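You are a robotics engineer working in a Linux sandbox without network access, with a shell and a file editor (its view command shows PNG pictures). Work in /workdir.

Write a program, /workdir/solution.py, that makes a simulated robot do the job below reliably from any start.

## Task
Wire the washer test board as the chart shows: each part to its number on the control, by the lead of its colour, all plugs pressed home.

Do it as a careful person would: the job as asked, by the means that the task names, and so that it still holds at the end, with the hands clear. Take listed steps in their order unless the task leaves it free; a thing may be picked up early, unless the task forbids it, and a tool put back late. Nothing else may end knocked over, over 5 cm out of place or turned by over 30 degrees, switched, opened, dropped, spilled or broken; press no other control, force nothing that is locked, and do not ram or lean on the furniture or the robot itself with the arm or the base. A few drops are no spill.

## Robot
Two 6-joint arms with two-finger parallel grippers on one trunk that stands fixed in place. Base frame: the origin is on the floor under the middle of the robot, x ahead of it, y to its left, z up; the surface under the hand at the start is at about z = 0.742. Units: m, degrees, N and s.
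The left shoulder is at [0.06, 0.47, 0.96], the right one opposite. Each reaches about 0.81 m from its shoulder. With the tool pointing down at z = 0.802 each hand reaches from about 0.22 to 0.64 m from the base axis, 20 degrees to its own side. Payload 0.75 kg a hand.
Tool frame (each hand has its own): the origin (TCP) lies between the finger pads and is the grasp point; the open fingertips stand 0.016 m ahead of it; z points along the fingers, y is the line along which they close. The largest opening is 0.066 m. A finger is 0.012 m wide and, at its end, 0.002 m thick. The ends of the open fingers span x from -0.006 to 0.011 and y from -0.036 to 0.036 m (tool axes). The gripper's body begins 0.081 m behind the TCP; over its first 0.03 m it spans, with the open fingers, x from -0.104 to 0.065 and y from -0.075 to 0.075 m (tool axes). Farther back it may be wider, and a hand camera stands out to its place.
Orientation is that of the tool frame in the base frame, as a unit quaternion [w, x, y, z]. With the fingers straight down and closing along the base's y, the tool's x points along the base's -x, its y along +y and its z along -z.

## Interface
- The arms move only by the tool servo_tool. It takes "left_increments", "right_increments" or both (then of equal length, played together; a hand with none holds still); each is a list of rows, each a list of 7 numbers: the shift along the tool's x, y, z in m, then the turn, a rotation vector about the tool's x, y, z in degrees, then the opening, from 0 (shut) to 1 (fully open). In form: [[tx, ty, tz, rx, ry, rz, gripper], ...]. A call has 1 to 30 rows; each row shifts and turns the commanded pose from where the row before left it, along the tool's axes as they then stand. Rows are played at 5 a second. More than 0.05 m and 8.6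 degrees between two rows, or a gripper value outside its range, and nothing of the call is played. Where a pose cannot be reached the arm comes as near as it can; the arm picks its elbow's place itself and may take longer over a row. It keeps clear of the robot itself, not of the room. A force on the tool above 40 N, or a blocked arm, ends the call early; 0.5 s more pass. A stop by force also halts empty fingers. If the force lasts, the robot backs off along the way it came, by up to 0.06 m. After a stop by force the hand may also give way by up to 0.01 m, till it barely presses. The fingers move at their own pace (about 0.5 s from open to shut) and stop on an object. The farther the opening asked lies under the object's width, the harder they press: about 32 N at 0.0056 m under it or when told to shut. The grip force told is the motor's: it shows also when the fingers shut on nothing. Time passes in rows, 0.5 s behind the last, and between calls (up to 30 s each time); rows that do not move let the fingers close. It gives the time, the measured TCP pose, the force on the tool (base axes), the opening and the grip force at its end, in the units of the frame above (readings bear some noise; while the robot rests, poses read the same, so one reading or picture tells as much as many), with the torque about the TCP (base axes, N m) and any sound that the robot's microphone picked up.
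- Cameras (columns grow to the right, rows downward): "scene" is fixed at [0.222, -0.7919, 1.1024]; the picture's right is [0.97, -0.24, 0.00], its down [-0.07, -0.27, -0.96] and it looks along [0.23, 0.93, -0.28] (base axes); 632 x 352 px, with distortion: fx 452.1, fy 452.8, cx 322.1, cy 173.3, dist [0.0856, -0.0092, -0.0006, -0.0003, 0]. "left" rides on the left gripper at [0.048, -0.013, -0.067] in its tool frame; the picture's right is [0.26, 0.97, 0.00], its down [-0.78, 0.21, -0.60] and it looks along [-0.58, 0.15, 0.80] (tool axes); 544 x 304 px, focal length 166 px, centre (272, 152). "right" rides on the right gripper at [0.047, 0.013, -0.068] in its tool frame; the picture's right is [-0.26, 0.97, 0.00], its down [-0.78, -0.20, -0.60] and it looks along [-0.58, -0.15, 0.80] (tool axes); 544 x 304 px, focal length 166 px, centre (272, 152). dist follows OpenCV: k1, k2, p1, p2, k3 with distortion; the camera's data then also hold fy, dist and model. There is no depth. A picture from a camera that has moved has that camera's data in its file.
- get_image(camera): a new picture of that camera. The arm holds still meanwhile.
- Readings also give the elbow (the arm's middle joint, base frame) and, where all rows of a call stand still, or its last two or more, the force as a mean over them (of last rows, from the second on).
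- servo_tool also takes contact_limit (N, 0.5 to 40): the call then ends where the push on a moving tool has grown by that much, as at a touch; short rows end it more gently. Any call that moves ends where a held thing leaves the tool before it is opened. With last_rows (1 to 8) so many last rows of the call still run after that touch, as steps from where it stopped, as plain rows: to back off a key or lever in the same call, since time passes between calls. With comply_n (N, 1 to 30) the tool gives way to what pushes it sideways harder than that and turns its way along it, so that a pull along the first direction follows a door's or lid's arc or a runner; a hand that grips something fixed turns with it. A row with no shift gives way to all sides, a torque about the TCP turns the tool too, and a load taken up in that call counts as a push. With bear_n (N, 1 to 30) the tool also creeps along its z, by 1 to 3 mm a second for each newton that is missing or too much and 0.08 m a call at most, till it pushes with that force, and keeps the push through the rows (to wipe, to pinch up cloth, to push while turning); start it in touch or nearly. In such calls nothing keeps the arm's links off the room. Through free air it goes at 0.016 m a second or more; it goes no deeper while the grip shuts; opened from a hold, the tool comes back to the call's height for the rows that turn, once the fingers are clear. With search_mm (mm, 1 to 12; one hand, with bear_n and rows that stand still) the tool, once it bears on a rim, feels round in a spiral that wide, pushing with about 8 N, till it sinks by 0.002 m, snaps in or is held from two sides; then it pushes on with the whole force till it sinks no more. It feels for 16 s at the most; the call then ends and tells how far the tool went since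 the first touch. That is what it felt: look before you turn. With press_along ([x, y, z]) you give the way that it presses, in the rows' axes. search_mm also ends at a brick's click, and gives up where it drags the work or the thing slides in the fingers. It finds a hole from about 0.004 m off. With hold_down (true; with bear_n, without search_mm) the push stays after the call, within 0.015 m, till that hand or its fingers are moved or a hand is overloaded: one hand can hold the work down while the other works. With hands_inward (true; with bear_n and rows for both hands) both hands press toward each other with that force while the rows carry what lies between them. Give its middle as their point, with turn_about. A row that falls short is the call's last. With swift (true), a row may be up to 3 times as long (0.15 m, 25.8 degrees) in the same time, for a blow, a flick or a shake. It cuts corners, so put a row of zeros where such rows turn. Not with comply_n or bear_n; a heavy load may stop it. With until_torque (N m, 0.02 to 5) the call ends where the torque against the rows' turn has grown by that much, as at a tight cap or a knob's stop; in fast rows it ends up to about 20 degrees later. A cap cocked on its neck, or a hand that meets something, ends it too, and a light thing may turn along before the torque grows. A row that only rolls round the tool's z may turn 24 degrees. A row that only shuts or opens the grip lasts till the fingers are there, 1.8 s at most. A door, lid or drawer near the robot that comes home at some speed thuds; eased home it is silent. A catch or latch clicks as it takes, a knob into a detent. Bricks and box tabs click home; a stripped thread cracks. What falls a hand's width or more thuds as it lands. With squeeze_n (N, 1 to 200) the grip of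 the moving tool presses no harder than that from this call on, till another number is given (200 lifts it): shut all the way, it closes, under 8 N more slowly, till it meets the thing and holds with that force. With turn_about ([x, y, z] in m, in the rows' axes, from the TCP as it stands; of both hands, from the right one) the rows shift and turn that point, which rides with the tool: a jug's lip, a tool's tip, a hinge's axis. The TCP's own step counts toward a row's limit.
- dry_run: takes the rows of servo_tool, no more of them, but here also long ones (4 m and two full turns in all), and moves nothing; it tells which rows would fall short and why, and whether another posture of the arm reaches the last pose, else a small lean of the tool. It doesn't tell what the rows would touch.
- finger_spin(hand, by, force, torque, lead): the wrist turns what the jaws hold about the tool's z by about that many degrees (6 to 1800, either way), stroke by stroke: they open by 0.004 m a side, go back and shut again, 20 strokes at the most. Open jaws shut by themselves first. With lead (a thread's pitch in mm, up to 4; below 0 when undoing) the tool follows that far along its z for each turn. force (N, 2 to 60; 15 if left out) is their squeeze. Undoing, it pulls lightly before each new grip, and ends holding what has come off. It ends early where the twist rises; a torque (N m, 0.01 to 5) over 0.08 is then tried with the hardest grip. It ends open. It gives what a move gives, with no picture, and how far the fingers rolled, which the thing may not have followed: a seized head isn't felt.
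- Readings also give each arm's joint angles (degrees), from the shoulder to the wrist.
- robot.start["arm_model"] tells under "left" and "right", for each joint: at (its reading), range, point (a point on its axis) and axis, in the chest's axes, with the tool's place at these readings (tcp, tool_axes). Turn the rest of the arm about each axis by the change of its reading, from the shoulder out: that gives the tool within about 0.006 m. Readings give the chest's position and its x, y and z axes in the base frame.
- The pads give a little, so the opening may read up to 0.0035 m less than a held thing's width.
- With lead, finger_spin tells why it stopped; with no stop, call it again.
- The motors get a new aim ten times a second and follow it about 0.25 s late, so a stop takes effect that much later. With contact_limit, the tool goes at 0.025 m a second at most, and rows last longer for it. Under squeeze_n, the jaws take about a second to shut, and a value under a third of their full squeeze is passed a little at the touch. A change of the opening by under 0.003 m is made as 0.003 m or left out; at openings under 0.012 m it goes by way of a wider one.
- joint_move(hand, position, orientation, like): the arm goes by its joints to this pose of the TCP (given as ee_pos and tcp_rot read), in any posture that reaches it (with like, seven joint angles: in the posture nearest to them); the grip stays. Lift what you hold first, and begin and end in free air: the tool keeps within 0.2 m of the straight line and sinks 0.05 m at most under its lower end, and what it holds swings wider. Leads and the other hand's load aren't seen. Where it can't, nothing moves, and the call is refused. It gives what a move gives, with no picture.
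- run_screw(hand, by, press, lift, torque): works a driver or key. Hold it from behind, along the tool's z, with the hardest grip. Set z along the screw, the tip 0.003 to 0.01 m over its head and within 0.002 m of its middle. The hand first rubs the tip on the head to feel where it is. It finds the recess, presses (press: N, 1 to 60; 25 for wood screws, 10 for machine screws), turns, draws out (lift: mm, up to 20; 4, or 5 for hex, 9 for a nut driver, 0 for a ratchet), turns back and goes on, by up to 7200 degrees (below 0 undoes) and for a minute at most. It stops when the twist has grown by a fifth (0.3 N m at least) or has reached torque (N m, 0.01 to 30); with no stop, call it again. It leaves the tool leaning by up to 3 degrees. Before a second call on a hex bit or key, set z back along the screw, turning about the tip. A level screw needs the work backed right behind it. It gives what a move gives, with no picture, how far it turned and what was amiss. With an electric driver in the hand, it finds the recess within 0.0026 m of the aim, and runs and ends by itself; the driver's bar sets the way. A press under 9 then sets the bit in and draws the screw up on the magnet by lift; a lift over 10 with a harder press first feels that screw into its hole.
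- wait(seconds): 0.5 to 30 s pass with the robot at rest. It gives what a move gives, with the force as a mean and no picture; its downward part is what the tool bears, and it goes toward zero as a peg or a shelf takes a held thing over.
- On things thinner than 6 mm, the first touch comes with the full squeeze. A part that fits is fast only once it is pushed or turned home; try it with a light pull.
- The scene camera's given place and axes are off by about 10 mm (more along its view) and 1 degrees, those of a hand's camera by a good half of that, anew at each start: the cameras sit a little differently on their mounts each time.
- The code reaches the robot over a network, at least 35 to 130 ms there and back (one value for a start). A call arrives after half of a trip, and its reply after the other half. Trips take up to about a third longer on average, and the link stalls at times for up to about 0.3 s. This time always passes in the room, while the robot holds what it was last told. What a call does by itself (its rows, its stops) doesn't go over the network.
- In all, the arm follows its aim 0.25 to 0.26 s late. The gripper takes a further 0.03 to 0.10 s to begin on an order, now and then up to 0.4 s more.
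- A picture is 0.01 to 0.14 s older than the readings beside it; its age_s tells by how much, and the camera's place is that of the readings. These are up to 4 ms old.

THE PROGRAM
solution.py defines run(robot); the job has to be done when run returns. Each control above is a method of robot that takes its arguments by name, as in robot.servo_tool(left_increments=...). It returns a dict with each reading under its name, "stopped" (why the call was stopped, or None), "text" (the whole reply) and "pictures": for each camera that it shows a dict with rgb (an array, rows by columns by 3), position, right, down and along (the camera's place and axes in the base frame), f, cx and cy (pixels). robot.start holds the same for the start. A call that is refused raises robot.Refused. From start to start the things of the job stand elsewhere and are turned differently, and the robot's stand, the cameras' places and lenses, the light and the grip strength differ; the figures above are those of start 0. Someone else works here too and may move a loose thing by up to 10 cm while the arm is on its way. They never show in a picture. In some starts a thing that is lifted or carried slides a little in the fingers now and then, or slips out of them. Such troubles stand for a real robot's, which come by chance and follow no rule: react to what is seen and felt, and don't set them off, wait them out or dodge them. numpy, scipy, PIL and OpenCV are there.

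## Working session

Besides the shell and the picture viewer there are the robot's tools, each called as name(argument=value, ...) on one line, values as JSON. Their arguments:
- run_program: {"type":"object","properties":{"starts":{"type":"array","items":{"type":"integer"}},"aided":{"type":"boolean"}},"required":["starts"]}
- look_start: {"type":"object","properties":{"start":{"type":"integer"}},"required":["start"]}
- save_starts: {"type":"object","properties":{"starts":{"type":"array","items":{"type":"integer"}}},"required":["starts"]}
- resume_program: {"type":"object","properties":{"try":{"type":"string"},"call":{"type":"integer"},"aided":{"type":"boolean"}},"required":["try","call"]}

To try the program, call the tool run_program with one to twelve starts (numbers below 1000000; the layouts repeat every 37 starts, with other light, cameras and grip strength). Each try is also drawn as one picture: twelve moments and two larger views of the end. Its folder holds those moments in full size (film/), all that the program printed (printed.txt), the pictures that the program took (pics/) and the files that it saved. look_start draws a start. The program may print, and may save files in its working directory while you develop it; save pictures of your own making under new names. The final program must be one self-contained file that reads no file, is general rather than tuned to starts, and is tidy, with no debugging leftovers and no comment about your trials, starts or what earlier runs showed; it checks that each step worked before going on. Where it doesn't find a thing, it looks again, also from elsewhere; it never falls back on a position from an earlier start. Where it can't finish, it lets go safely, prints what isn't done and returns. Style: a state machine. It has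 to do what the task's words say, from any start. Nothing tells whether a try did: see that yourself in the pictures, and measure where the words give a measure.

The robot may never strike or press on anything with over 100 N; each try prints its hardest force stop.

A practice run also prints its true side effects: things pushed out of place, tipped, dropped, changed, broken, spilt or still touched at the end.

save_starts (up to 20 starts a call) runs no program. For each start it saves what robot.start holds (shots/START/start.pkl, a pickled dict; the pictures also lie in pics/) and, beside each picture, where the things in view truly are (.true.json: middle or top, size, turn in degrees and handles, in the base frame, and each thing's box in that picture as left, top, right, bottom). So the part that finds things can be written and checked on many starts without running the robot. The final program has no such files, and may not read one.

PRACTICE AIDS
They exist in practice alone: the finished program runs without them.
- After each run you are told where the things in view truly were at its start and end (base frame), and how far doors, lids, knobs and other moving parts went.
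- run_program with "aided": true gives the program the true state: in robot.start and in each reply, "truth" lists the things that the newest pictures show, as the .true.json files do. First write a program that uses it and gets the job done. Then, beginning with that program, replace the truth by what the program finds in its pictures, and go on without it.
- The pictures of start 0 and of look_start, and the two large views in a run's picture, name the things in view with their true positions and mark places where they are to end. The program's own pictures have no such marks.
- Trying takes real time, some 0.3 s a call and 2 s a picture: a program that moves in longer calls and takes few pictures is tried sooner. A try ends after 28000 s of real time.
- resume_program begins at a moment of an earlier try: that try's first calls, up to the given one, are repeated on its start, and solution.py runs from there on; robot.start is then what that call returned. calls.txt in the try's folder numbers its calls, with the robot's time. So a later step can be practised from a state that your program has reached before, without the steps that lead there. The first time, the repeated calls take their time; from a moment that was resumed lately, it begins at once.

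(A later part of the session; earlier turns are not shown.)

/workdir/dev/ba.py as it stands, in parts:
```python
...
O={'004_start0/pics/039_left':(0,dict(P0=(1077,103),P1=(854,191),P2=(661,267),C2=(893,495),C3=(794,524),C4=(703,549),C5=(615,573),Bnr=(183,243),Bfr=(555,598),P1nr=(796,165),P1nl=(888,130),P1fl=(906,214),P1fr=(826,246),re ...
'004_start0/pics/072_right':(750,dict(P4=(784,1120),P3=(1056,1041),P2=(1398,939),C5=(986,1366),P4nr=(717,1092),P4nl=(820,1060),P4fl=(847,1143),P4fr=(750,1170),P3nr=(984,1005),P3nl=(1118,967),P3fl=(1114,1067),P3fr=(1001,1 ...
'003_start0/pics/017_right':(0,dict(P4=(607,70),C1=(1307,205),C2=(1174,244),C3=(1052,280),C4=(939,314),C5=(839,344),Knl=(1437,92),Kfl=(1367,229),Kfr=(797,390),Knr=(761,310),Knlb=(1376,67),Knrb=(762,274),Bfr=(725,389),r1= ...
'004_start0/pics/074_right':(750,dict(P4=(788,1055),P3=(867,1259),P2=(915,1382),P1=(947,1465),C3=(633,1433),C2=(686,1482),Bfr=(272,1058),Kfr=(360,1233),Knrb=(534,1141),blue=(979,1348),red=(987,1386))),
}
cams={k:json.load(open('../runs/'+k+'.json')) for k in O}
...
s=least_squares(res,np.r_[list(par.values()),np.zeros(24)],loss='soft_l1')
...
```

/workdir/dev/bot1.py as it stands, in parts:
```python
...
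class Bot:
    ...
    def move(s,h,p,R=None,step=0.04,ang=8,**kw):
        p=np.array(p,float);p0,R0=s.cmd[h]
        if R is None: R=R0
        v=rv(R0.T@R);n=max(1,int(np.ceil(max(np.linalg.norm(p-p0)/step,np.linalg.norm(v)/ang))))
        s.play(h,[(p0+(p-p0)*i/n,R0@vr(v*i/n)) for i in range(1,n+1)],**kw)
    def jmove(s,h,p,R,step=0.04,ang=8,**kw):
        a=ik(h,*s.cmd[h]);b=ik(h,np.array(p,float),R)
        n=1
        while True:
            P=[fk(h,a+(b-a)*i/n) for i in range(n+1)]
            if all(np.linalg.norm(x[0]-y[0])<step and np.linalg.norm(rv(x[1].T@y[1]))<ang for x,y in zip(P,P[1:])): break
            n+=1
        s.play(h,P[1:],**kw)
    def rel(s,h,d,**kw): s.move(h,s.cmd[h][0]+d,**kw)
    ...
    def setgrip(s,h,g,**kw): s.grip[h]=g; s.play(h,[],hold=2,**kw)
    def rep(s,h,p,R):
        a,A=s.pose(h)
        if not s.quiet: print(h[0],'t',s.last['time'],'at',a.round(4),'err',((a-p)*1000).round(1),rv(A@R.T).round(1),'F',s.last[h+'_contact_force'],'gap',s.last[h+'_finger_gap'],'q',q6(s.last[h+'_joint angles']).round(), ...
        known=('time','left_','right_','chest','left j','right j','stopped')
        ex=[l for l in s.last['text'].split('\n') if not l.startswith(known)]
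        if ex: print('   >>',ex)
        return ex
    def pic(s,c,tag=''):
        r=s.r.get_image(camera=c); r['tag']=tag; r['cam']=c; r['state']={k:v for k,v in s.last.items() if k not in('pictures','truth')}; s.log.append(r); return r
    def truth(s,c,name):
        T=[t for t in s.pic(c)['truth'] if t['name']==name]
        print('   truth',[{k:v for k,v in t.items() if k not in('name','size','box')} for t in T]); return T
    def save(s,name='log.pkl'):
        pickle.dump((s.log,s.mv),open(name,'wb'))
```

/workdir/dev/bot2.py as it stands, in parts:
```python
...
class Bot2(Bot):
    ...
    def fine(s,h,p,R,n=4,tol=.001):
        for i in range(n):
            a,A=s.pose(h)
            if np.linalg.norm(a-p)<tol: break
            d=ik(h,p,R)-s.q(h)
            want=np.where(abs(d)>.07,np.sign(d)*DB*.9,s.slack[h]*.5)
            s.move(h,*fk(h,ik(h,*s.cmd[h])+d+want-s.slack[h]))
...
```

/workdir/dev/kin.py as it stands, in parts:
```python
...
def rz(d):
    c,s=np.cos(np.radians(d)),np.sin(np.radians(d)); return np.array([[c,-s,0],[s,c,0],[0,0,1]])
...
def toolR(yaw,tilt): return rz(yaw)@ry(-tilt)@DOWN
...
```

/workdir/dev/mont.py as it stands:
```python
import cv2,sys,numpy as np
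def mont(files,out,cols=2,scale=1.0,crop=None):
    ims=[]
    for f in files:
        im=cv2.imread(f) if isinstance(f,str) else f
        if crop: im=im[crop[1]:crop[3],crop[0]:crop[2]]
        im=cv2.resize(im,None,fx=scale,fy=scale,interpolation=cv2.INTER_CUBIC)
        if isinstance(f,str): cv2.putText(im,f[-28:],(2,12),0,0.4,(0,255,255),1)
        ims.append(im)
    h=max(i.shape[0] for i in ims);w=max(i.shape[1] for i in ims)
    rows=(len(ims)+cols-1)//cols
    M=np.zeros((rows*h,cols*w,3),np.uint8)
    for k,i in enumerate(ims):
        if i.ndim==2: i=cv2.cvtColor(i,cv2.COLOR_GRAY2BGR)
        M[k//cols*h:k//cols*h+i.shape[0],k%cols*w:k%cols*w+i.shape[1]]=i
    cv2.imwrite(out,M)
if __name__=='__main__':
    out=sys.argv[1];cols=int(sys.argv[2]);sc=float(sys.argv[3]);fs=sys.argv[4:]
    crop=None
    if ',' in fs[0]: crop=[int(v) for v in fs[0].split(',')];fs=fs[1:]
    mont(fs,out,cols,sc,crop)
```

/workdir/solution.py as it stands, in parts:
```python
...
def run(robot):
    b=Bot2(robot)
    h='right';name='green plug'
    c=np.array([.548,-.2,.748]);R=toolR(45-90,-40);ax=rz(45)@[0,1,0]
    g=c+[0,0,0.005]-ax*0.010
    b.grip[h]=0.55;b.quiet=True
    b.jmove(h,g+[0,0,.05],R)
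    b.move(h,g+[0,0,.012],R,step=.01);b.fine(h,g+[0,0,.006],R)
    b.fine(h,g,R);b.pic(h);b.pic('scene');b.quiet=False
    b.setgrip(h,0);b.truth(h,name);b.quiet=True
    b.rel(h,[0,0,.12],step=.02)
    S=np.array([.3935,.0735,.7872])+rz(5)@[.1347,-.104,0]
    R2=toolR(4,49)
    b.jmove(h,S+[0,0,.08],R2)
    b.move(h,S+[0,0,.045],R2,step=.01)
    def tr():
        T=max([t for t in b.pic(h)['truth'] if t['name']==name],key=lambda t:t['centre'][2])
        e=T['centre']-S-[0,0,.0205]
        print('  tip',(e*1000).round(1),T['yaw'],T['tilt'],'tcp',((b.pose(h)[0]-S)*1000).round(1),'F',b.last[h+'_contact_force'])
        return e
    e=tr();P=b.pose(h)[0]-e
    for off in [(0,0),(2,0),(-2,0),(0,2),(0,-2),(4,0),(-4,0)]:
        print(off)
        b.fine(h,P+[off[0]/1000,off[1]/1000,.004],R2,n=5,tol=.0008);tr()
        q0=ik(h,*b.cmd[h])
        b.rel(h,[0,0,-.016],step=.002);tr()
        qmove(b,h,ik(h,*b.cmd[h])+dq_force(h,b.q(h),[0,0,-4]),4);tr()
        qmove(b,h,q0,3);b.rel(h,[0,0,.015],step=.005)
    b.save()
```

run_program(starts=[0], aided=true)

```text
start 0: the program crashed; ended at 0 s after 0 calls; force stops 0; side effects: none; picture: runs/009_start0/film.png
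truly, at the start (base frame, m): yellow lead middle [0.561, 0.438, 0.744]; yellow plug middle [0.516, 0.343, 0.748], turned 168.0 degrees; yellow plug middle [0.563, 0.333, 0.748], turned 168.0 degrees; red lead middle [0.433, -0.283, 0.744]; red plug middle [0.358, -0.209, 0.748], turned 32.0 degrees; red plug middle [0.398, -0.184, 0.748], turned 32.0 degrees; blue lead middle [0.28, 0.435, 0.744]; blue plug middle [0.279, 0.329, 0.748], turned -167.0 degrees; blue plug middle [0.326, 0.34, 0.748], turned -167.0 degrees; green lead middle [0.638, -0.256, 0.744]; green plug middle [0.548, -0.2, 0.748], turned 45.0 degrees; green plug middle [0.582, -0.166, 0.748], turned 45.0 degrees; black lead middle [0.385, 0.461, 0.744]; black plug middle [0.363, 0.357, 0.748], turned -179.0 degrees; black plug middle [0.411, 0.358, 0.748], turned -179.0 degrees
truly, at the end (base frame, m): yellow lead middle [0.561, 0.438, 0.744]; yellow plug middle [0.516, 0.343, 0.748], turned 168.0 degrees; yellow plug middle [0.563, 0.333, 0.748], turned 168.0 degrees; red lead middle [0.433, -0.283, 0.744]; red plug middle [0.358, -0.209, 0.748], turned 32.0 degrees; red plug middle [0.398, -0.184, 0.748], turned 32.0 degrees; blue lead middle [0.28, 0.435, 0.744]; blue plug middle [0.279, 0.329, 0.748], turned -167.0 degrees; blue plug middle [0.326, 0.34, 0.748], turned -167.0 degrees; green lead middle [0.638, -0.256, 0.744]; green plug middle [0.548, -0.2, 0.748], turned 45.0 degrees; green plug middle [0.582, -0.166, 0.748], turned 45.0 degrees; black lead middle [0.385, 0.461, 0.744]; black plug middle [0.363, 0.357, 0.748], turned -179.0 degrees; black plug middle [0.411, 0.358, 0.748], turned -179.0 degrees
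Traceback (most recent call last):
  File "solution.py", line 126, in run
    b.jmove(h,g+[0,0,.05],R)
    ~~~~~~~^^^^^^^^^^^^^^^^^
  File "solution.py", line 64, in jmove
    P=[fk(h,a+(b-a)*i/n) for i in range(n+1)]
               ~^~
TypeError: unsupported operand type(s) for -: 'NoneType' and 'float'
```

```bash
cd /workdir; sed -i "s/name='green plug'/name='red plug'/; s/c=np.array(\[.548,-.2,.748\]);R=toolR(45-90,-40);ax=rz(45)/c=np.array([.398,-.184,.748]);R=toolR(32-90,-40);ax=rz(32)/" solution.py
```

```text
(no output)
```

run_program(starts=[0], aided=true)

```text
start 0: the program ran to its end; ended at 89 s after 99 calls; force stops 1, the hardest at 60 N; side effects: red lead b is still touched; picture: runs/010_start0/film.png
truly, at the start (base frame, m): yellow lead middle [0.561, 0.438, 0.744]; yellow plug middle [0.516, 0.343, 0.748], turned 168.0 degrees; yellow plug middle [0.563, 0.333, 0.748], turned 168.0 degrees; red lead middle [0.433, -0.283, 0.744]; red plug middle [0.358, -0.209, 0.748], turned 32.0 degrees; red plug middle [0.398, -0.184, 0.748], turned 32.0 degrees; blue lead middle [0.28, 0.435, 0.744]; blue plug middle [0.279, 0.329, 0.748], turned -167.0 degrees; blue plug middle [0.326, 0.34, 0.748], turned -167.0 degrees; green lead middle [0.638, -0.256, 0.744]; green plug middle [0.548, -0.2, 0.748], turned 45.0 degrees; green plug middle [0.582, -0.166, 0.748], turned 45.0 degrees; black lead middle [0.385, 0.461, 0.744]; black plug middle [0.363, 0.357, 0.748], turned -179.0 degrees; black plug middle [0.411, 0.358, 0.748], turned -179.0 degrees
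truly, at the end (base frame, m): yellow lead middle [0.561, 0.438, 0.744]; yellow plug middle [0.516, 0.343, 0.748], turned 168.0 degrees; yellow plug middle [0.563, 0.333, 0.748], turned 168.0 degrees; red lead middle [0.548, -0.104, 0.825]; red plug middle [0.437, -0.15, 0.75], turned 105.0 degrees; red plug middle [0.53, -0.019, 0.819], turned 96.0 degrees; blue lead middle [0.28, 0.435, 0.744]; blue plug middle [0.279, 0.329, 0.748], turned -167.0 degrees; blue plug middle [0.326, 0.34, 0.748], turned -167.0 degrees; green lead middle [0.638, -0.256, 0.744]; green plug middle [0.548, -0.2, 0.748], turned 45.0 degrees; green plug middle [0.582, -0.166, 0.748], turned 45.0 degrees; black lead middle [0.385, 0.461, 0.744]; black plug middle [0.363, 0.357, 0.748], turned -179.0 degrees; black plug middle [0.411, 0.358, 0.748], turned -179.0 degrees; wiring chart middle [0.737, 0.121, 0.874], turned -78.0 degrees
o far: 1, the hardest at 60 N']
   >> ['stops so far: 1, the hardest at 60 N']
   >> ['stops so far: 1, the hardest at 60 N']
   >> ['stops so far: 1, the hardest at 60 N']
  tip [-1.8  2.4  2.3] 96.0 10 tcp [-6.2 -2.1 33.7] F [4.0, 6.9, -3.0]
   >> ['stops so far: 1, the hardest at 60 N']
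  tip [-0.8  3.4  2.3] 96.0 9 tcp [-5.1 -1.9 34.2] F [-0.8, 0.0, 1.4]
   >> ['stops so far: 1, the hardest at 60 N']
  tip [-0.8  3.4  0.3] 96.0 9 tcp [-5.1 -2.1 32.5] F [-1.0, -2.1, 5.3]
   >> ['stops so far: 1, the hardest at 60 N']
   >> ['stops so far: 1, the hardest at 60 N']
(0, -2)
   >> ['stops so far: 1, the hardest at 60 N']
   >> ['stops so far: 1, the hardest at 60 N']
   >> ['stops so far: 1, the hardest at 60 N']
   >> ['stops so far: 1, the hardest at 60 N']
   >> ['stops so far: 1, the hardest at 60 N']
  tip [-1.8 -2.6  3.3] 96.0 10 tcp [-5.8 -7.4 35.6] F [1.0, 1.4, 1.0]
   >> ['stops so far: 1, the hardest at 60 N']
  tip [ 0.2 -0.6 -1.7] 96.0 6 tcp [-4.2 -5.3 29.6] F [-4.5, -5.7, 8.5]
   >> ['stops so far: 1, the hardest at 60 N']
  tip [ 0.2 -0.6 -2.7] 96.0 6 tcp [-4.2 -5.2 29.3] F [-4.4, -4.2, 11.4]
   >> ['stops so far: 1, the hardest at 60 N']
   >> ['stops so far: 1, the hardest at 60 N']
(4, 0)
   >> ['stops so far: 1, the hardest at 60 N']
   >> ['stops so far: 1, the hardest at 60 N']
   >> ['stops so far: 1, the hardest at 60 N']
   >> ['stops so far: 1, the hardest at 60 N']
   >> ['stops so far: 1, the hardest at 60 N']
  tip [4.2 1.4 5.3] 96.0 2 tcp [-1.  -3.8 37.3] F [-5.3, -7.8, 1.9]
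   >> ['stops so far: 1, the hardest at 60 N']
  tip [7.2 4.4 0.3] 96.0 2 tcp [ 1.5 -0.8 32. ] F [-6.7, -6.8, 8.2]
   >> ['stops so far: 1, the hardest at 60 N']
  tip [7.2 5.4 0.3] 96.0 2 tcp [ 2.1 -0.  32.2] F [-4.8, -4.2, 10.1]
   >> ['stops so far: 1, the hardest at 60 N']
   >> ['stops so far: 1, the hardest at 60 N']
(-4, 0)
   >> ['stops so far: 1, the hardest at 60 N']
   >> ['stops so far: 1, the hardest at 60 N']
   >> ['stops so far: 1, the hardest at 60 N']
   >> ['stops so far: 1, the hardest at 60 N']
   >> ['stops so far: 1, the hardest at 60 N']
  tip [-5.8 -0.6  3.3] 96.0 2 tcp [-10.8  -6.3  35.5] F [-0.8, -2.4, -0.5]
   >> ['stops so far: 1, the hardest at 60 N']
  tip [-3.8  1.4  0.3] 96.0 2 tcp [-9.4 -3.9 32.5] F [-3.2, -4.6, 2.1]
   >> ['stops so far: 1, the hardest at 60 N']
  tip [-3.8  2.4  0.3] 96.0 2 tcp [-9.  -2.5 32.3] F [-3.5, -6.7, 5.6]
   >> ['stops so far: 1, the hardest at 60 N']
   >> ['stops so far: 1, the hardest at 60 N']
```

```bash
cd /workdir; head -14 runs/010_start0/printed.txt | cut -c1-200; P=runs/010_start0/pics; python3 dev/mont.py view/a.png 4 2.3 170,70,370,220 $(ls $P/*right.png | grep -v 000_ | head -12)
```

```text
r t 11.2 at [ 0.401  -0.1947  0.7588] err [ 8.8 -0.7 28.3] [ 2.8  0.5 -0.8] F [-1.1, -0.7, 0.5] gap 0.0332 q [22. 43. 96. 47. 60. 48.] stopped in row 1 (right hand): the force on the tool passed its l
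   >> ['stops so far: 1, the hardest at 60 N']
   truth [{'centre': [0.358, -0.209, 0.748], 'yaw': 32.0, 'tilt': 90, 'foot_top_z': [0.742, 0.754]}, {'centre': [0.392, -0.188, 0.748], 'yaw': 36.0, 'tilt': 90, 'foot_top_z': [0.742, 0.754]}]
   >> ['stops so far: 1, the hardest at 60 N']
   >> ['stops so far: 1, the hardest at 60 N']
   >> ['stops so far: 1, the hardest at 60 N']
  tip [ 3.2  3.4 11.3] 95.0 3 tcp [-2.5 -1.6 43.7] F [-2.2, -2.9, 2.0]
(0, 0)
   >> ['stops so far: 1, the hardest at 60 N']
   >> ['stops so far: 1, the hardest at 60 N']
   >> ['stops so far: 1, the hardest at 60 N']
   >> ['stops so far: 1, the hardest at 60 N']
   >> ['stops so far: 1, the hardest at 60 N']
  tip [-0.8 -1.6  4.3] 95.0 2 tcp [-5.5 -5.9 36.2] F [4.8, 6.7, -2.7]
```

View /workdir/view/a.png

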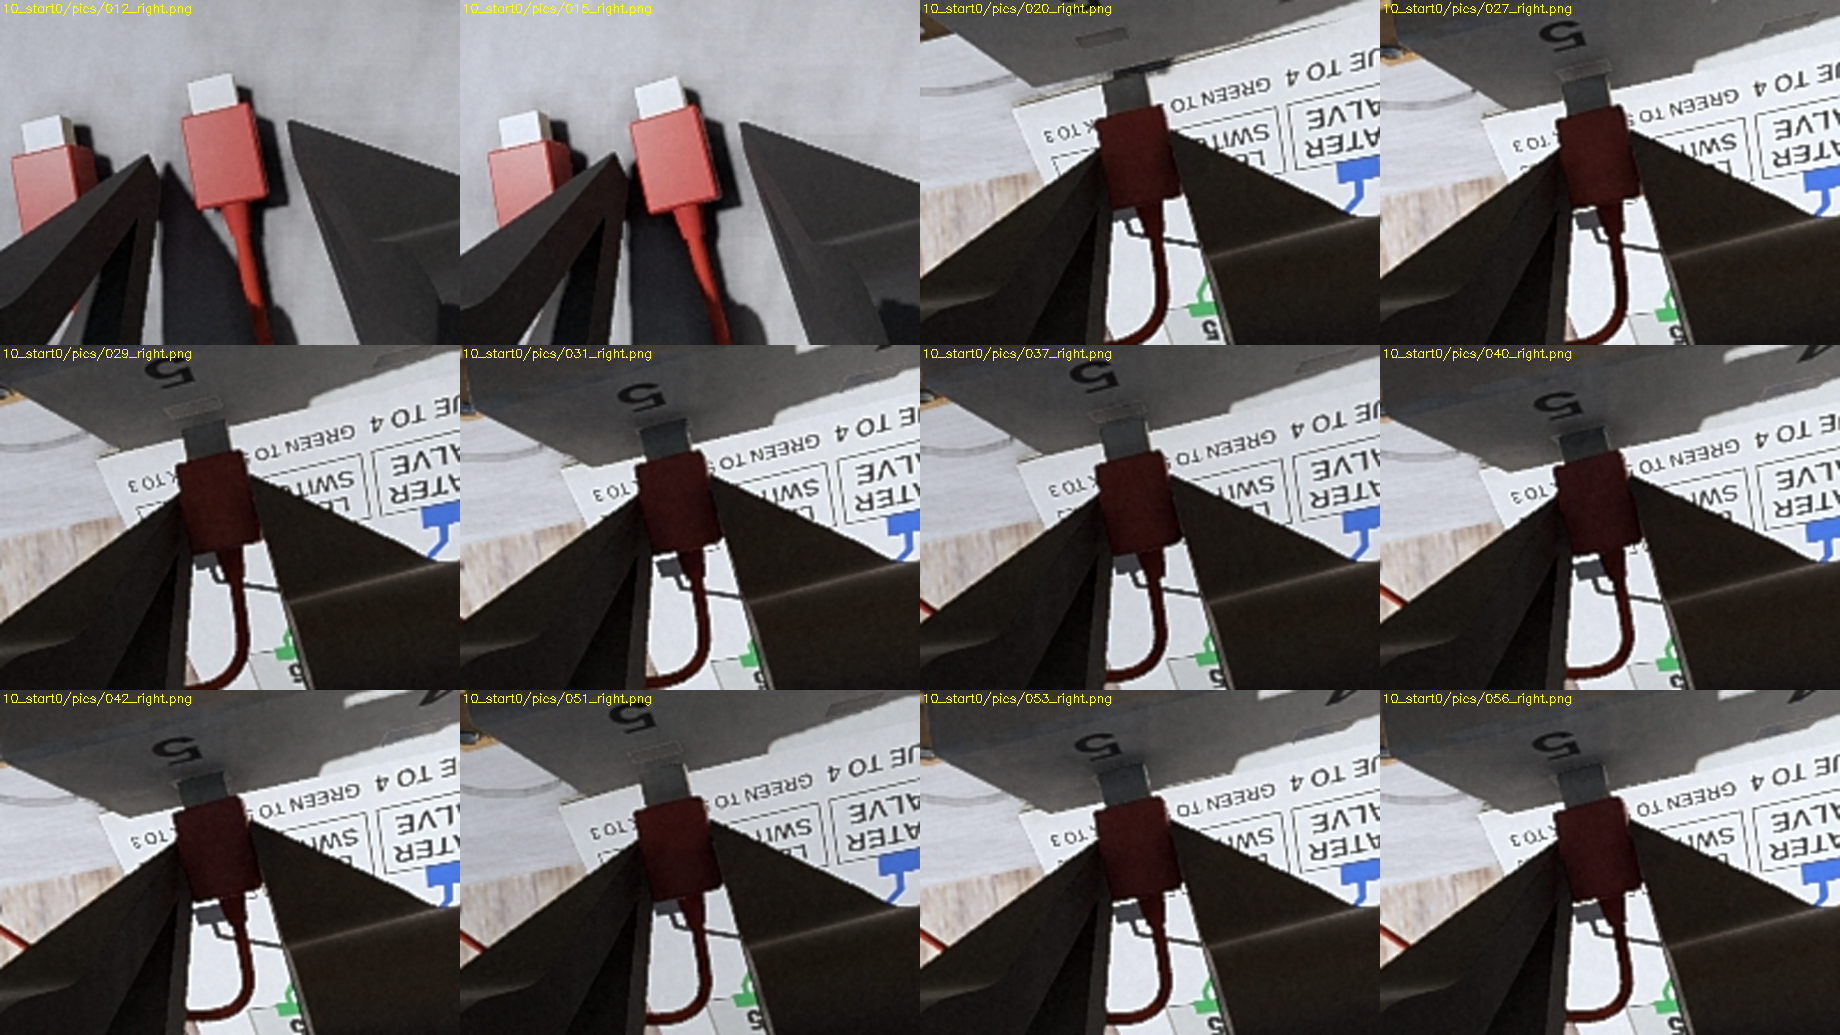

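```bash
cd /workdir; sed -i "s/'right j','stopped')/'right j','stopped','stops so')/" dev/bot1.py; grep -v 'stops so' runs/010_start0/printed.txt | sed -n 3,19p | cut -c1-200; python3 -c "
import pickle
log,mv=pickle.load(open('runs/010_start0/log.pkl','rb'))
for m in mv[:11]: print(m[1].round(4),m[4]['right_ee_pos'],m[4]['right_contact_force'],m[4]['stopped'])
"; python3 dev/mont.py view/a.png 1 4 280,150,520,340 runs/010_start0/pics/013_scene.png
```

```text
  tip [ 3.2  3.4 11.3] 95.0 3 tcp [-2.5 -1.6 43.7] F [-2.2, -2.9, 2.0]
(0, 0)
  tip [-0.8 -1.6  4.3] 95.0 2 tcp [-5.5 -5.9 36.2] F [4.8, 6.7, -2.7]
  tip [1.2 0.4 5.3] 95.0 1 tcp [-3.6 -4.4 37.2] F [-0.7, -0.4, 2.2]
  tip [ 0.2 -0.6  0.3] 95.0 5 tcp [-4.6 -6.2 32.1] F [0.2, 0.3, 3.0]
(2, 0)
  tip [ 1.2 -0.6  3.3] 95.0 6 tcp [-3.7 -5.3 35.9] F [-1.1, -0.6, 1.3]
  tip [ 1.2  0.4 -2.7] 96.0 9 tcp [-2.9 -4.3 29.5] F [-11.3, -9.4, 13.2]
  tip [ 2.2  0.4 -2.7] 96.0 10 tcp [-2.4 -4.2 29.3] F [-9.4, -7.0, 15.2]
(-2, 0)
  tip [-2.8  1.4  7.3] 96.0 8 tcp [-7.6 -4.  39.5] F [-1.6, -1.4, 0.9]
  tip [-1.8  0.4  0.3] 96.0 8 tcp [-6.4 -4.1 32.1] F [-8.0, -8.8, 10.5]
  tip [-0.8  0.4  0.3] 96.0 9 tcp [-5.1 -3.9 31.7] F [-7.7, -7.7, 14.4]
(0, 2)
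  tip [-1.8  2.4  2.3] 96.0 10 tcp [-6.2 -2.1 33.7] F [4.0, 6.9, -3.0]
  tip [-0.8  3.4  2.3] 96.0 9 tcp [-5.1 -1.9 34.2] F [-0.8, 0.0, 1.4]
  tip [-0.8  3.4  0.3] 96.0 9 tcp [-5.1 -2.1 32.5] F [-1.0, -2.1, 5.3]
[ 0.4033 -0.1925  0.803 ] [0.4061, -0.1886, 0.8085] [0.3, 1.1, 0.9] None
[ 0.4033 -0.1925  0.765 ] [0.4036, -0.1889, 0.7695] [-0.9, -0.3, 2.6] None
[ 0.3996 -0.1978  0.7532] [0.4014, -0.1912, 0.7597] [1.9, 0.7, 0.3] None
[ 0.4037 -0.1978  0.7556] [0.4022, -0.1913, 0.7589] [0.0, 0.2, 1.8] None
[ 0.4079 -0.1973  0.759 ] [0.4046, -0.1925, 0.76] [-3.4, -0.4, 0.6] None
[ 0.4023 -0.1976  0.7565] [0.4044, -0.1928, 0.7591] [4.0, 0.8, 1.3] None
[ 0.4029 -0.1938  0.7495] [0.4047, -0.1925, 0.7592] [-3.0, -5.0, 10.4] None
[ 0.4012 -0.1948  0.7433] [0.4051, -0.1925, 0.7588] [-6.5, -7.5, 19.6] None
[ 0.3927 -0.1936  0.7355] [0.4051, -0.1925, 0.7589] [0.8, -7.4, 27.4] None
[ 0.3922 -0.194   0.7305] [0.4053, -0.1924, 0.7588] [-3.1, -10.4, 34.2] None
[ 0.3922 -0.194   0.7305] [0.401, -0.1947, 0.7588] [-1.1, -0.7, 0.5] stopped in row 1 (right hand): the force on the tool passed its limit at 60 N (the readings are from after the stop); the commanded pose is now the measured one
```

View /workdir/view/a.png

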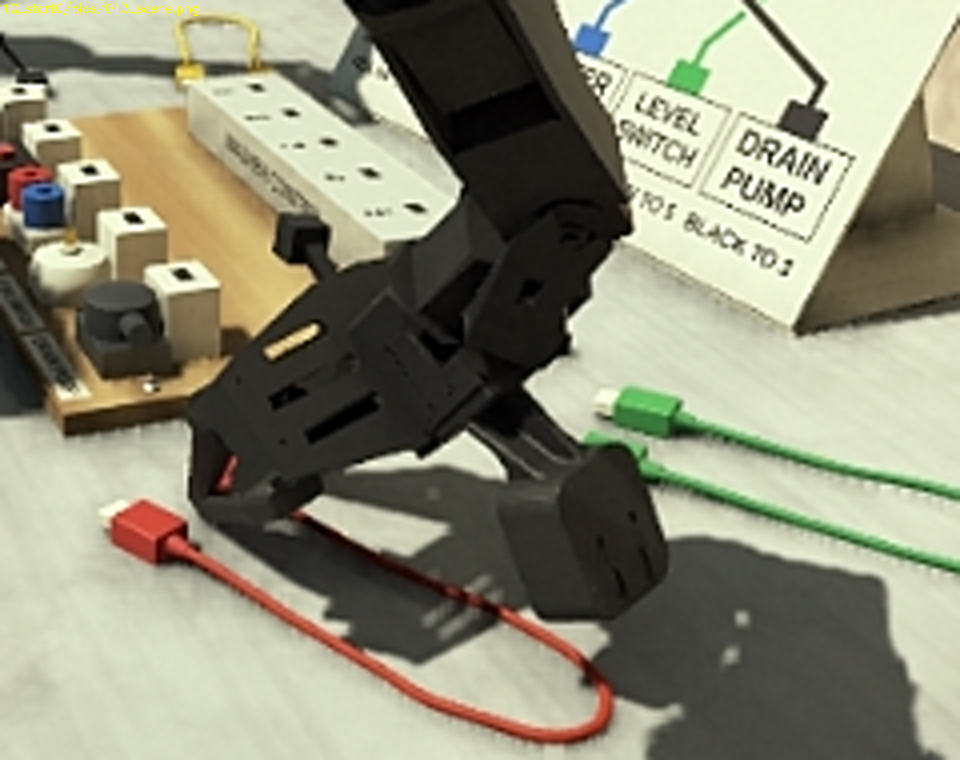

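```bash
cd /workdir/dev; cat > ortho.py <<'E'
exec(open('ba.py').read())
import cv2
from mont import mont
p=dict(zip(K,s.x));ims=[]
RB=rz(p['yaw']);tB=np.array([p['X'],p['Y'],p['Z']])/1000
CAM={}
for i,k in enumerate(O):
    c=cams[k];d=s.x[len(K)+6*i:len(K)+6*i+6]
    R=np.c_[c['right'],c['down'],c['along']]@Rot.from_rotvec(np.radians(d[3:])).as_matrix();t=c['position']+d[:3]/1000
    CAM[k]=(RB.T@R,RB.T@(t-tB)*1000)
def tri(obs):
    A=np.zeros((3,3));b=np.zeros(3)
    for i,uv in obs.items():
        k=list(O)[i];R,t=CAM[k];d=R@[(uv[0]/3-272)/166.3,((uv[1]-O[k][0])/3-152)/166.3,1];d/=np.linalg.norm(d);M=np.eye(3)-np.outer(d,d);A+=M;b+=M@t
    return np.linalg.solve(A,b).round(1)
def onz(i,uv,z):
    k=list(O)[i];R,t=CAM[k];d=R@[(uv[0]/3-272)/166.3,((uv[1]-O[k][0])/3-152)/166.3,1];return (t+d*(z-t[2])/d[2]).round(1)
print('gold tip',tri({0:(438,248),1:(1043,901),3:(960,1229)}))
print('button',tri({0:(786,108),3:(1003,1436)}))
print('level top centre',tri({0:(455,237),1:(1029,886),3:(950,1215)}))
print('pump base nl',tri({1:(806,907),3:(962,1052)}),'nr',tri({1:(654,968),3:(935,886)}))
print('pump nozzle end',tri({1:(645,1038),3:(868,880)}),'dome',tri({1:(744,1008),3:(903,1002)}))
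print('label',[onz(1,uv,-33.5) for uv in [(585,886),(826,786),(837,846),(612,938)]])
print('screw',onz(3,(846,853),-33),onz(3,(316,1078),-33))
for z in (-8,-5): print('door',[onz(0,uv,z) for uv in [(745,75),(887,12),(906,120),(776,172)]])
for z in (0,3): print('coin',[onz(0,uv,z) for uv in [(997,80),(1142,22)]])
print('level',[onz(1,uv,-9) for uv in [(953,900),(1105,860),(1040,797),(1015,974)]])
print('blue',[onz(1,uv,0) for uv in [(1290,838),(1424,775),(1330,876)]])
print('dome',[onz(1,uv,-8) for uv in [(680,1010),(808,1005),(740,942),(748,1074)]])
E
python3 ortho.py | tail -16; cd ..; python3 dev/mont.py view/a.png 2 5 250,170,420,270 shots/0/pics/000_scene.png shots/1/pics/000_scene.png shots/4/pics/000_scene.png  shots/10/pics/000_scene.png
```

```text
 [-4.6 -4.2  2.1  0.2 -0.3 -1.5]]
0.4377488789406439 1.8847510878269986
gold tip [-31.3 -72.1  -3.4]
button [-28.9  59.2  -3.5]
level top centre [-31.7 -70.9 -14. ]
pump base nl [ -44.1 -122.9  -19.6] nr [ -44.1 -165.5  -17.4]
pump nozzle end [ -29.8 -172.9   -8.5] dome [ -30.  -144.9   -7.5]
label [array([ -65.7, -178.4,  -33.5]), array([ -65. , -111. ,  -33.5]), array([ -52.9, -111.9,  -33.5]), array([ -52.6, -178.4,  -33.5])]
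screw [ -26.7 -178.3  -33. ] [ 159.8 -178.2  -33. ]
door [array([-40.5,  50.2,  -8. ]), array([-40.2,  95.4,  -8. ]), array([-12.6,  94.6,  -8. ]), array([-13. ,  49.3,  -8. ])]
door [array([-40.3,  50.4,  -5. ]), array([-40.,  95.,  -5.]), array([-12.8,  94.1,  -5. ]), array([-13.3,  49.6,  -5. ])]
coin [array([-13.9, 121.6,   0. ]), array([-13.5, 162.8,   0. ])]
coin [array([-14.2, 120.6,   3. ]), array([-13.7, 161.2,   3. ])]
level [array([-36.1, -90. ,  -9. ]), array([-33.3, -57.2,  -9. ]), array([-48.8, -70.2,  -9. ]), array([-15.6, -77.8,  -9. ])]
blue [array([-27.4, -26.2,  -0. ]), array([-30.3,  -4.8,   0. ]), array([-17.6, -16.9,   0. ])]
dome [array([ -33.9, -160.5,   -8. ]), array([ -24.8, -128.8,   -8. ]), array([ -43.5, -139.5,   -8. ]), array([ -12.4, -150.7,   -8. ])]
```

View /workdir/view/a.png

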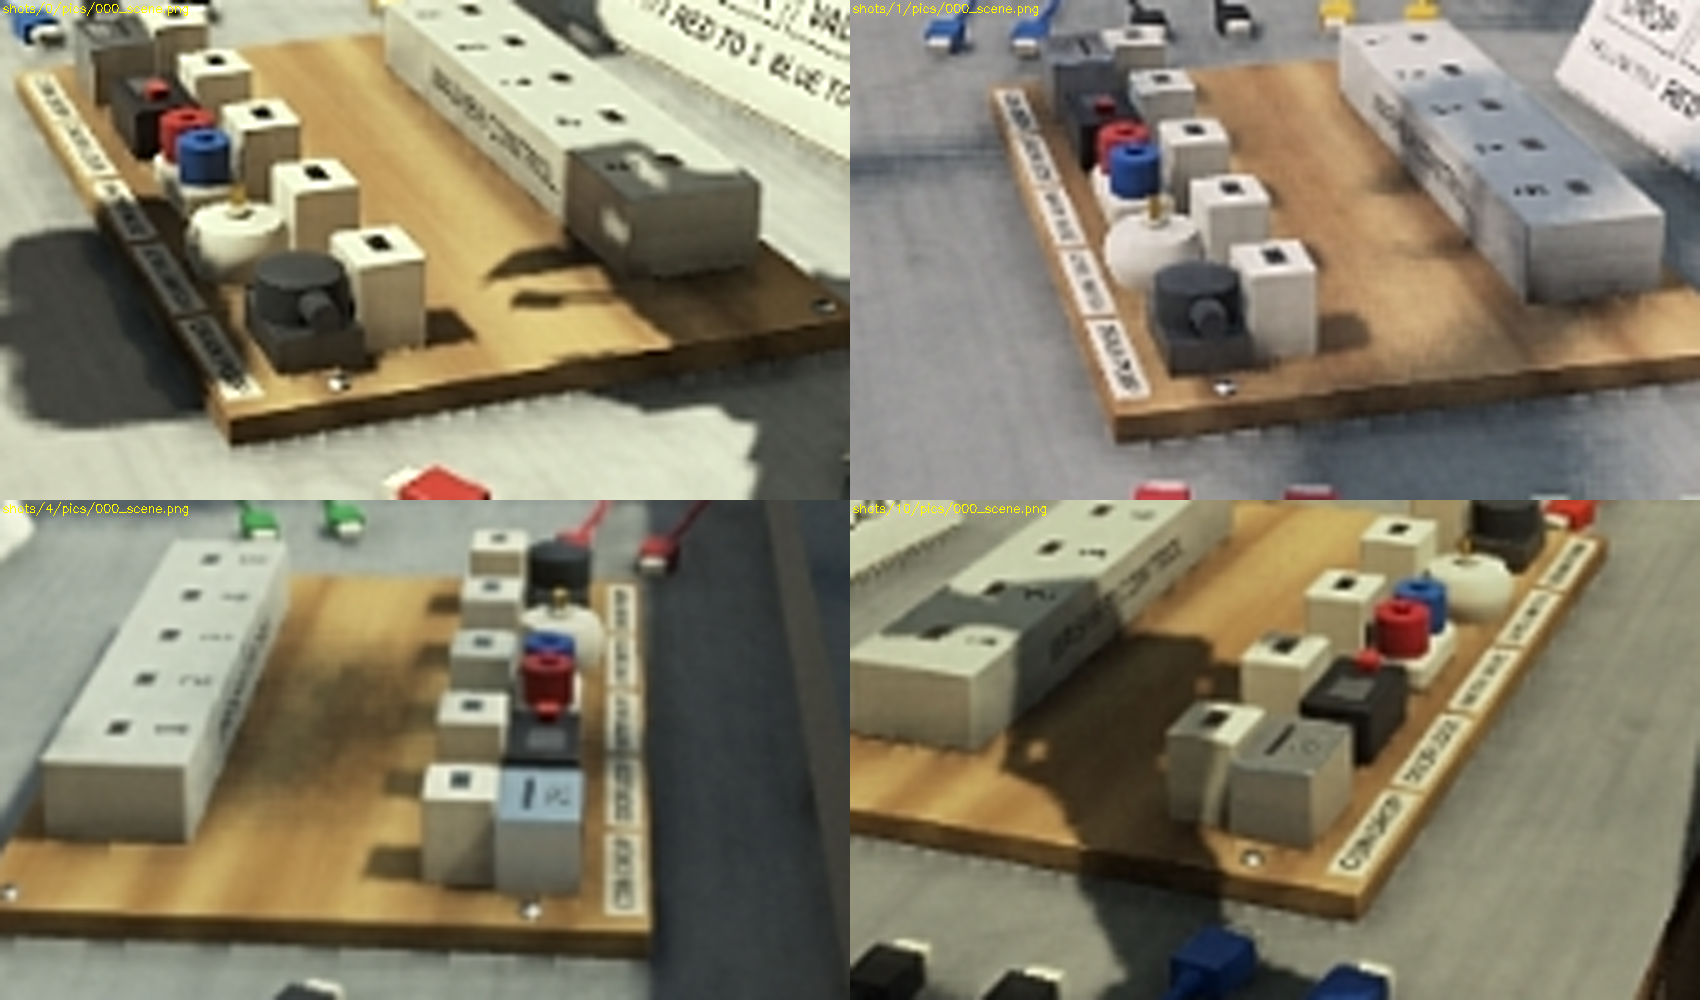

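```bash
cd /workdir; cat dev/kin.py dev/bot1.py dev/bot2.py > solution.py; cat >> solution.py <<'E'
def run(robot):
    b=Bot2(robot);b.quiet=True
    h='right';name='red plug'
    for hh,p,y in (('left',[.45,.5,.83],-20),('right',[.5,-.33,.83],20)):
        b.jmove(hh,p,toolR(y,-15))
        for g in (1,.6,.3,0):
            b.setgrip(hh,g);b.pic(hh,'gap')
    c=np.array([.398,-.184,.748]);R=toolR(32-90,-40);ax=rz(32)@[0,1,0]
    g=c+[0,0,0.0125]-ax*0.010
    b.grip[h]=0.55;b.grip['left']=1
    b.jmove(h,g+[0,0,.05],R)
    b.move(h,g+[0,0,.006],R,step=.01)
    b.fine(h,g,R)
    b.setgrip(h,0);b.truth(h,name)
    b.rel(h,[0,0,.12],step=.02);b.pic('scene')
    b.jmove(h,[.42,-.16,1.0],toolR(0,50));b.truth('scene',name)
    b.jmove(h,[.42,-.16,1.06],toolR(0,50));b.truth('scene',name)
    robot.wait(seconds=5);b.truth('scene',name)
    b.jmove(h,[.42,-.16,.90],toolR(0,50));b.truth('scene',name)
    b.jmove(h,[.42,-.16,.84],toolR(0,50));b.truth('scene',name)
    b.jmove(h,[.42,-.0,.96],toolR(0,50));b.truth('scene',name)
    b.jmove('left',[.42,.12,.98],toolR(-90,50));b.pic('left')
    b.jmove('left',[.42,.045,.985],toolR(-90,50));b.pic('left')
    b.jmove(h,[.42,-.0,.96],toolR(90,40));b.truth('left',name)
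    b.jmove(h,[.42,-.0,.96],toolR(90,10));b.truth('left',name);b.pic('scene')
    b.jmove('left',[.42,.12,.98],toolR(-90,70));b.pic('left')
    b.save()
E
```

```text
(no output)
```

run_program(starts=[0], aided=true)

```text
start 0: the program ran to its end; ended at 50 s after 49 calls; force stops 0; side effects: red lead b is still touched; picture: runs/011_start0/film.png
truly, at the start (base frame, m): yellow lead middle [0.561, 0.438, 0.744]; yellow plug middle [0.516, 0.343, 0.748], turned 168.0 degrees; yellow plug middle [0.563, 0.333, 0.748], turned 168.0 degrees; red lead middle [0.433, -0.283, 0.744]; red plug middle [0.358, -0.209, 0.748], turned 32.0 degrees; red plug middle [0.398, -0.184, 0.748], turned 32.0 degrees; blue lead middle [0.28, 0.435, 0.744]; blue plug middle [0.279, 0.329, 0.748], turned -167.0 degrees; blue plug middle [0.326, 0.34, 0.748], turned -167.0 degrees; green lead middle [0.638, -0.256, 0.744]; green plug middle [0.548, -0.2, 0.748], turned 45.0 degrees; green plug middle [0.582, -0.166, 0.748], turned 45.0 degrees; black lead middle [0.385, 0.461, 0.744]; black plug middle [0.363, 0.357, 0.748], turned -179.0 degrees; black plug middle [0.411, 0.358, 0.748], turned -179.0 degrees
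truly, at the end (base frame, m): yellow lead middle [0.561, 0.438, 0.744]; yellow plug middle [0.516, 0.343, 0.748], turned 168.0 degrees; red lead middle [0.443, 0.007, 0.858]; red plug middle [0.443, -0.123, 0.758], turned -85.0 degrees; red plug middle [0.422, 0.002, 0.945], turned -180.0 degrees; blue lead middle [0.28, 0.435, 0.744]; blue plug middle [0.279, 0.329, 0.748], turned -167.0 degrees; blue plug middle [0.326, 0.34, 0.748], turned -167.0 degrees; green lead middle [0.638, -0.256, 0.744]; green plug middle [0.548, -0.2, 0.748], turned 45.0 degrees; green plug middle [0.582, -0.166, 0.748], turned 45.0 degrees; black lead middle [0.385, 0.461, 0.744]; black plug middle [0.363, 0.357, 0.748], turned -179.0 degrees; black plug middle [0.411, 0.358, 0.748], turned -179.0 degrees; wiring chart middle [0.737, 0.121, 0.874], turned -78.0 degrees
   truth [{'centre': [0.358, -0.209, 0.748], 'yaw': 32.0, 'tilt': 90, 'foot_top_z': [0.742, 0.754]}, {'centre': [0.395, -0.186, 0.748], 'yaw': 33.0, 'tilt': 90, 'foot_top_z': [0.742, 0.754]}]
   truth [{'centre': [0.381, -0.209, 0.762], 'yaw': 162.0, 'tilt': 28, 'foot_top_z': [0.74, 0.785]}, {'centre': [0.426, -0.155, 0.985], 'yaw': 91.0, 'tilt': 2, 'foot_top_z': [0.964, 1.005]}]
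   truth [{'centre': [0.473, -0.187, 0.787], 'yaw': 176.0, 'tilt': 4, 'foot_top_z': [0.766, 0.808]}, {'centre': [0.425, -0.157, 1.04], 'yaw': 91.0, 'tilt': 2, 'foot_top_z': [1.019, 1.06]}]
   truth [{'centre': [0.456, -0.185, 0.773], 'yaw': -175.0, 'tilt': 3, 'foot_top_z': [0.752, 0.794]}, {'centre': [0.425, -0.157, 1.039], 'yaw': 91.0, 'tilt': 2, 'foot_top_z': [1.019, 1.06]}]
   truth [{'centre': [0.462, -0.19, 0.759], 'yaw': 152.0, 'tilt': 47, 'foot_top_z': [0.739, 0.78]}, {'centre': [0.423, -0.156, 0.895], 'yaw': 91.0, 'tilt': 1, 'foot_top_z': [0.874, 0.916]}]
   truth [{'centre': [0.453, -0.19, 0.754], 'yaw': 142.0, 'tilt': 69, 'foot_top_z': [0.738, 0.77]}, {'centre': [0.425, -0.153, 0.834], 'yaw': 92.0, 'tilt': 1, 'foot_top_z': [0.813, 0.855]}]
   truth [{'centre': [0.427, -0.166, 0.758], 'yaw': 172.0, 'tilt': 49, 'foot_top_z': [0.738, 0.778]}, {'centre': [0.426, 0.002, 0.953], 'yaw': 91.0, 'tilt': 1, 'foot_top_z': [0.933, 0.974]}]
   truth [{'centre': [0.441, -0.128, 0.755], 'yaw': -96.0, 'tilt': 66, 'foot_top_z': [0.738, 0.772]}, {'centre': [0.418, 0.007, 0.936], 'yaw': 179.0, 'tilt': 13, 'foot_top_z': [0.915, 0.958]}]
   truth [{'centre': [0.443, -0.123, 0.758], 'yaw': -85.0, 'tilt': 57, 'foot_top_z': [0.738, 0.777]}, {'centre': [0.422, 0.002, 0.945], 'yaw': -180.0, 'tilt': 42, 'foot_top_z': [0.925, 0.965]}]
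```

```bash
cd /workdir; P=runs/011_start0/pics; python3 dev/mont.py view/a.png 4 1.3 160,0,520,340 $(ls $P/*scene.png | grep -v 000_ ); python3 dev/mont.py view/b.png 3 2 120,40,430,304 $(ls $P/*left.png | tail -6)
```

```text
(no output)
```

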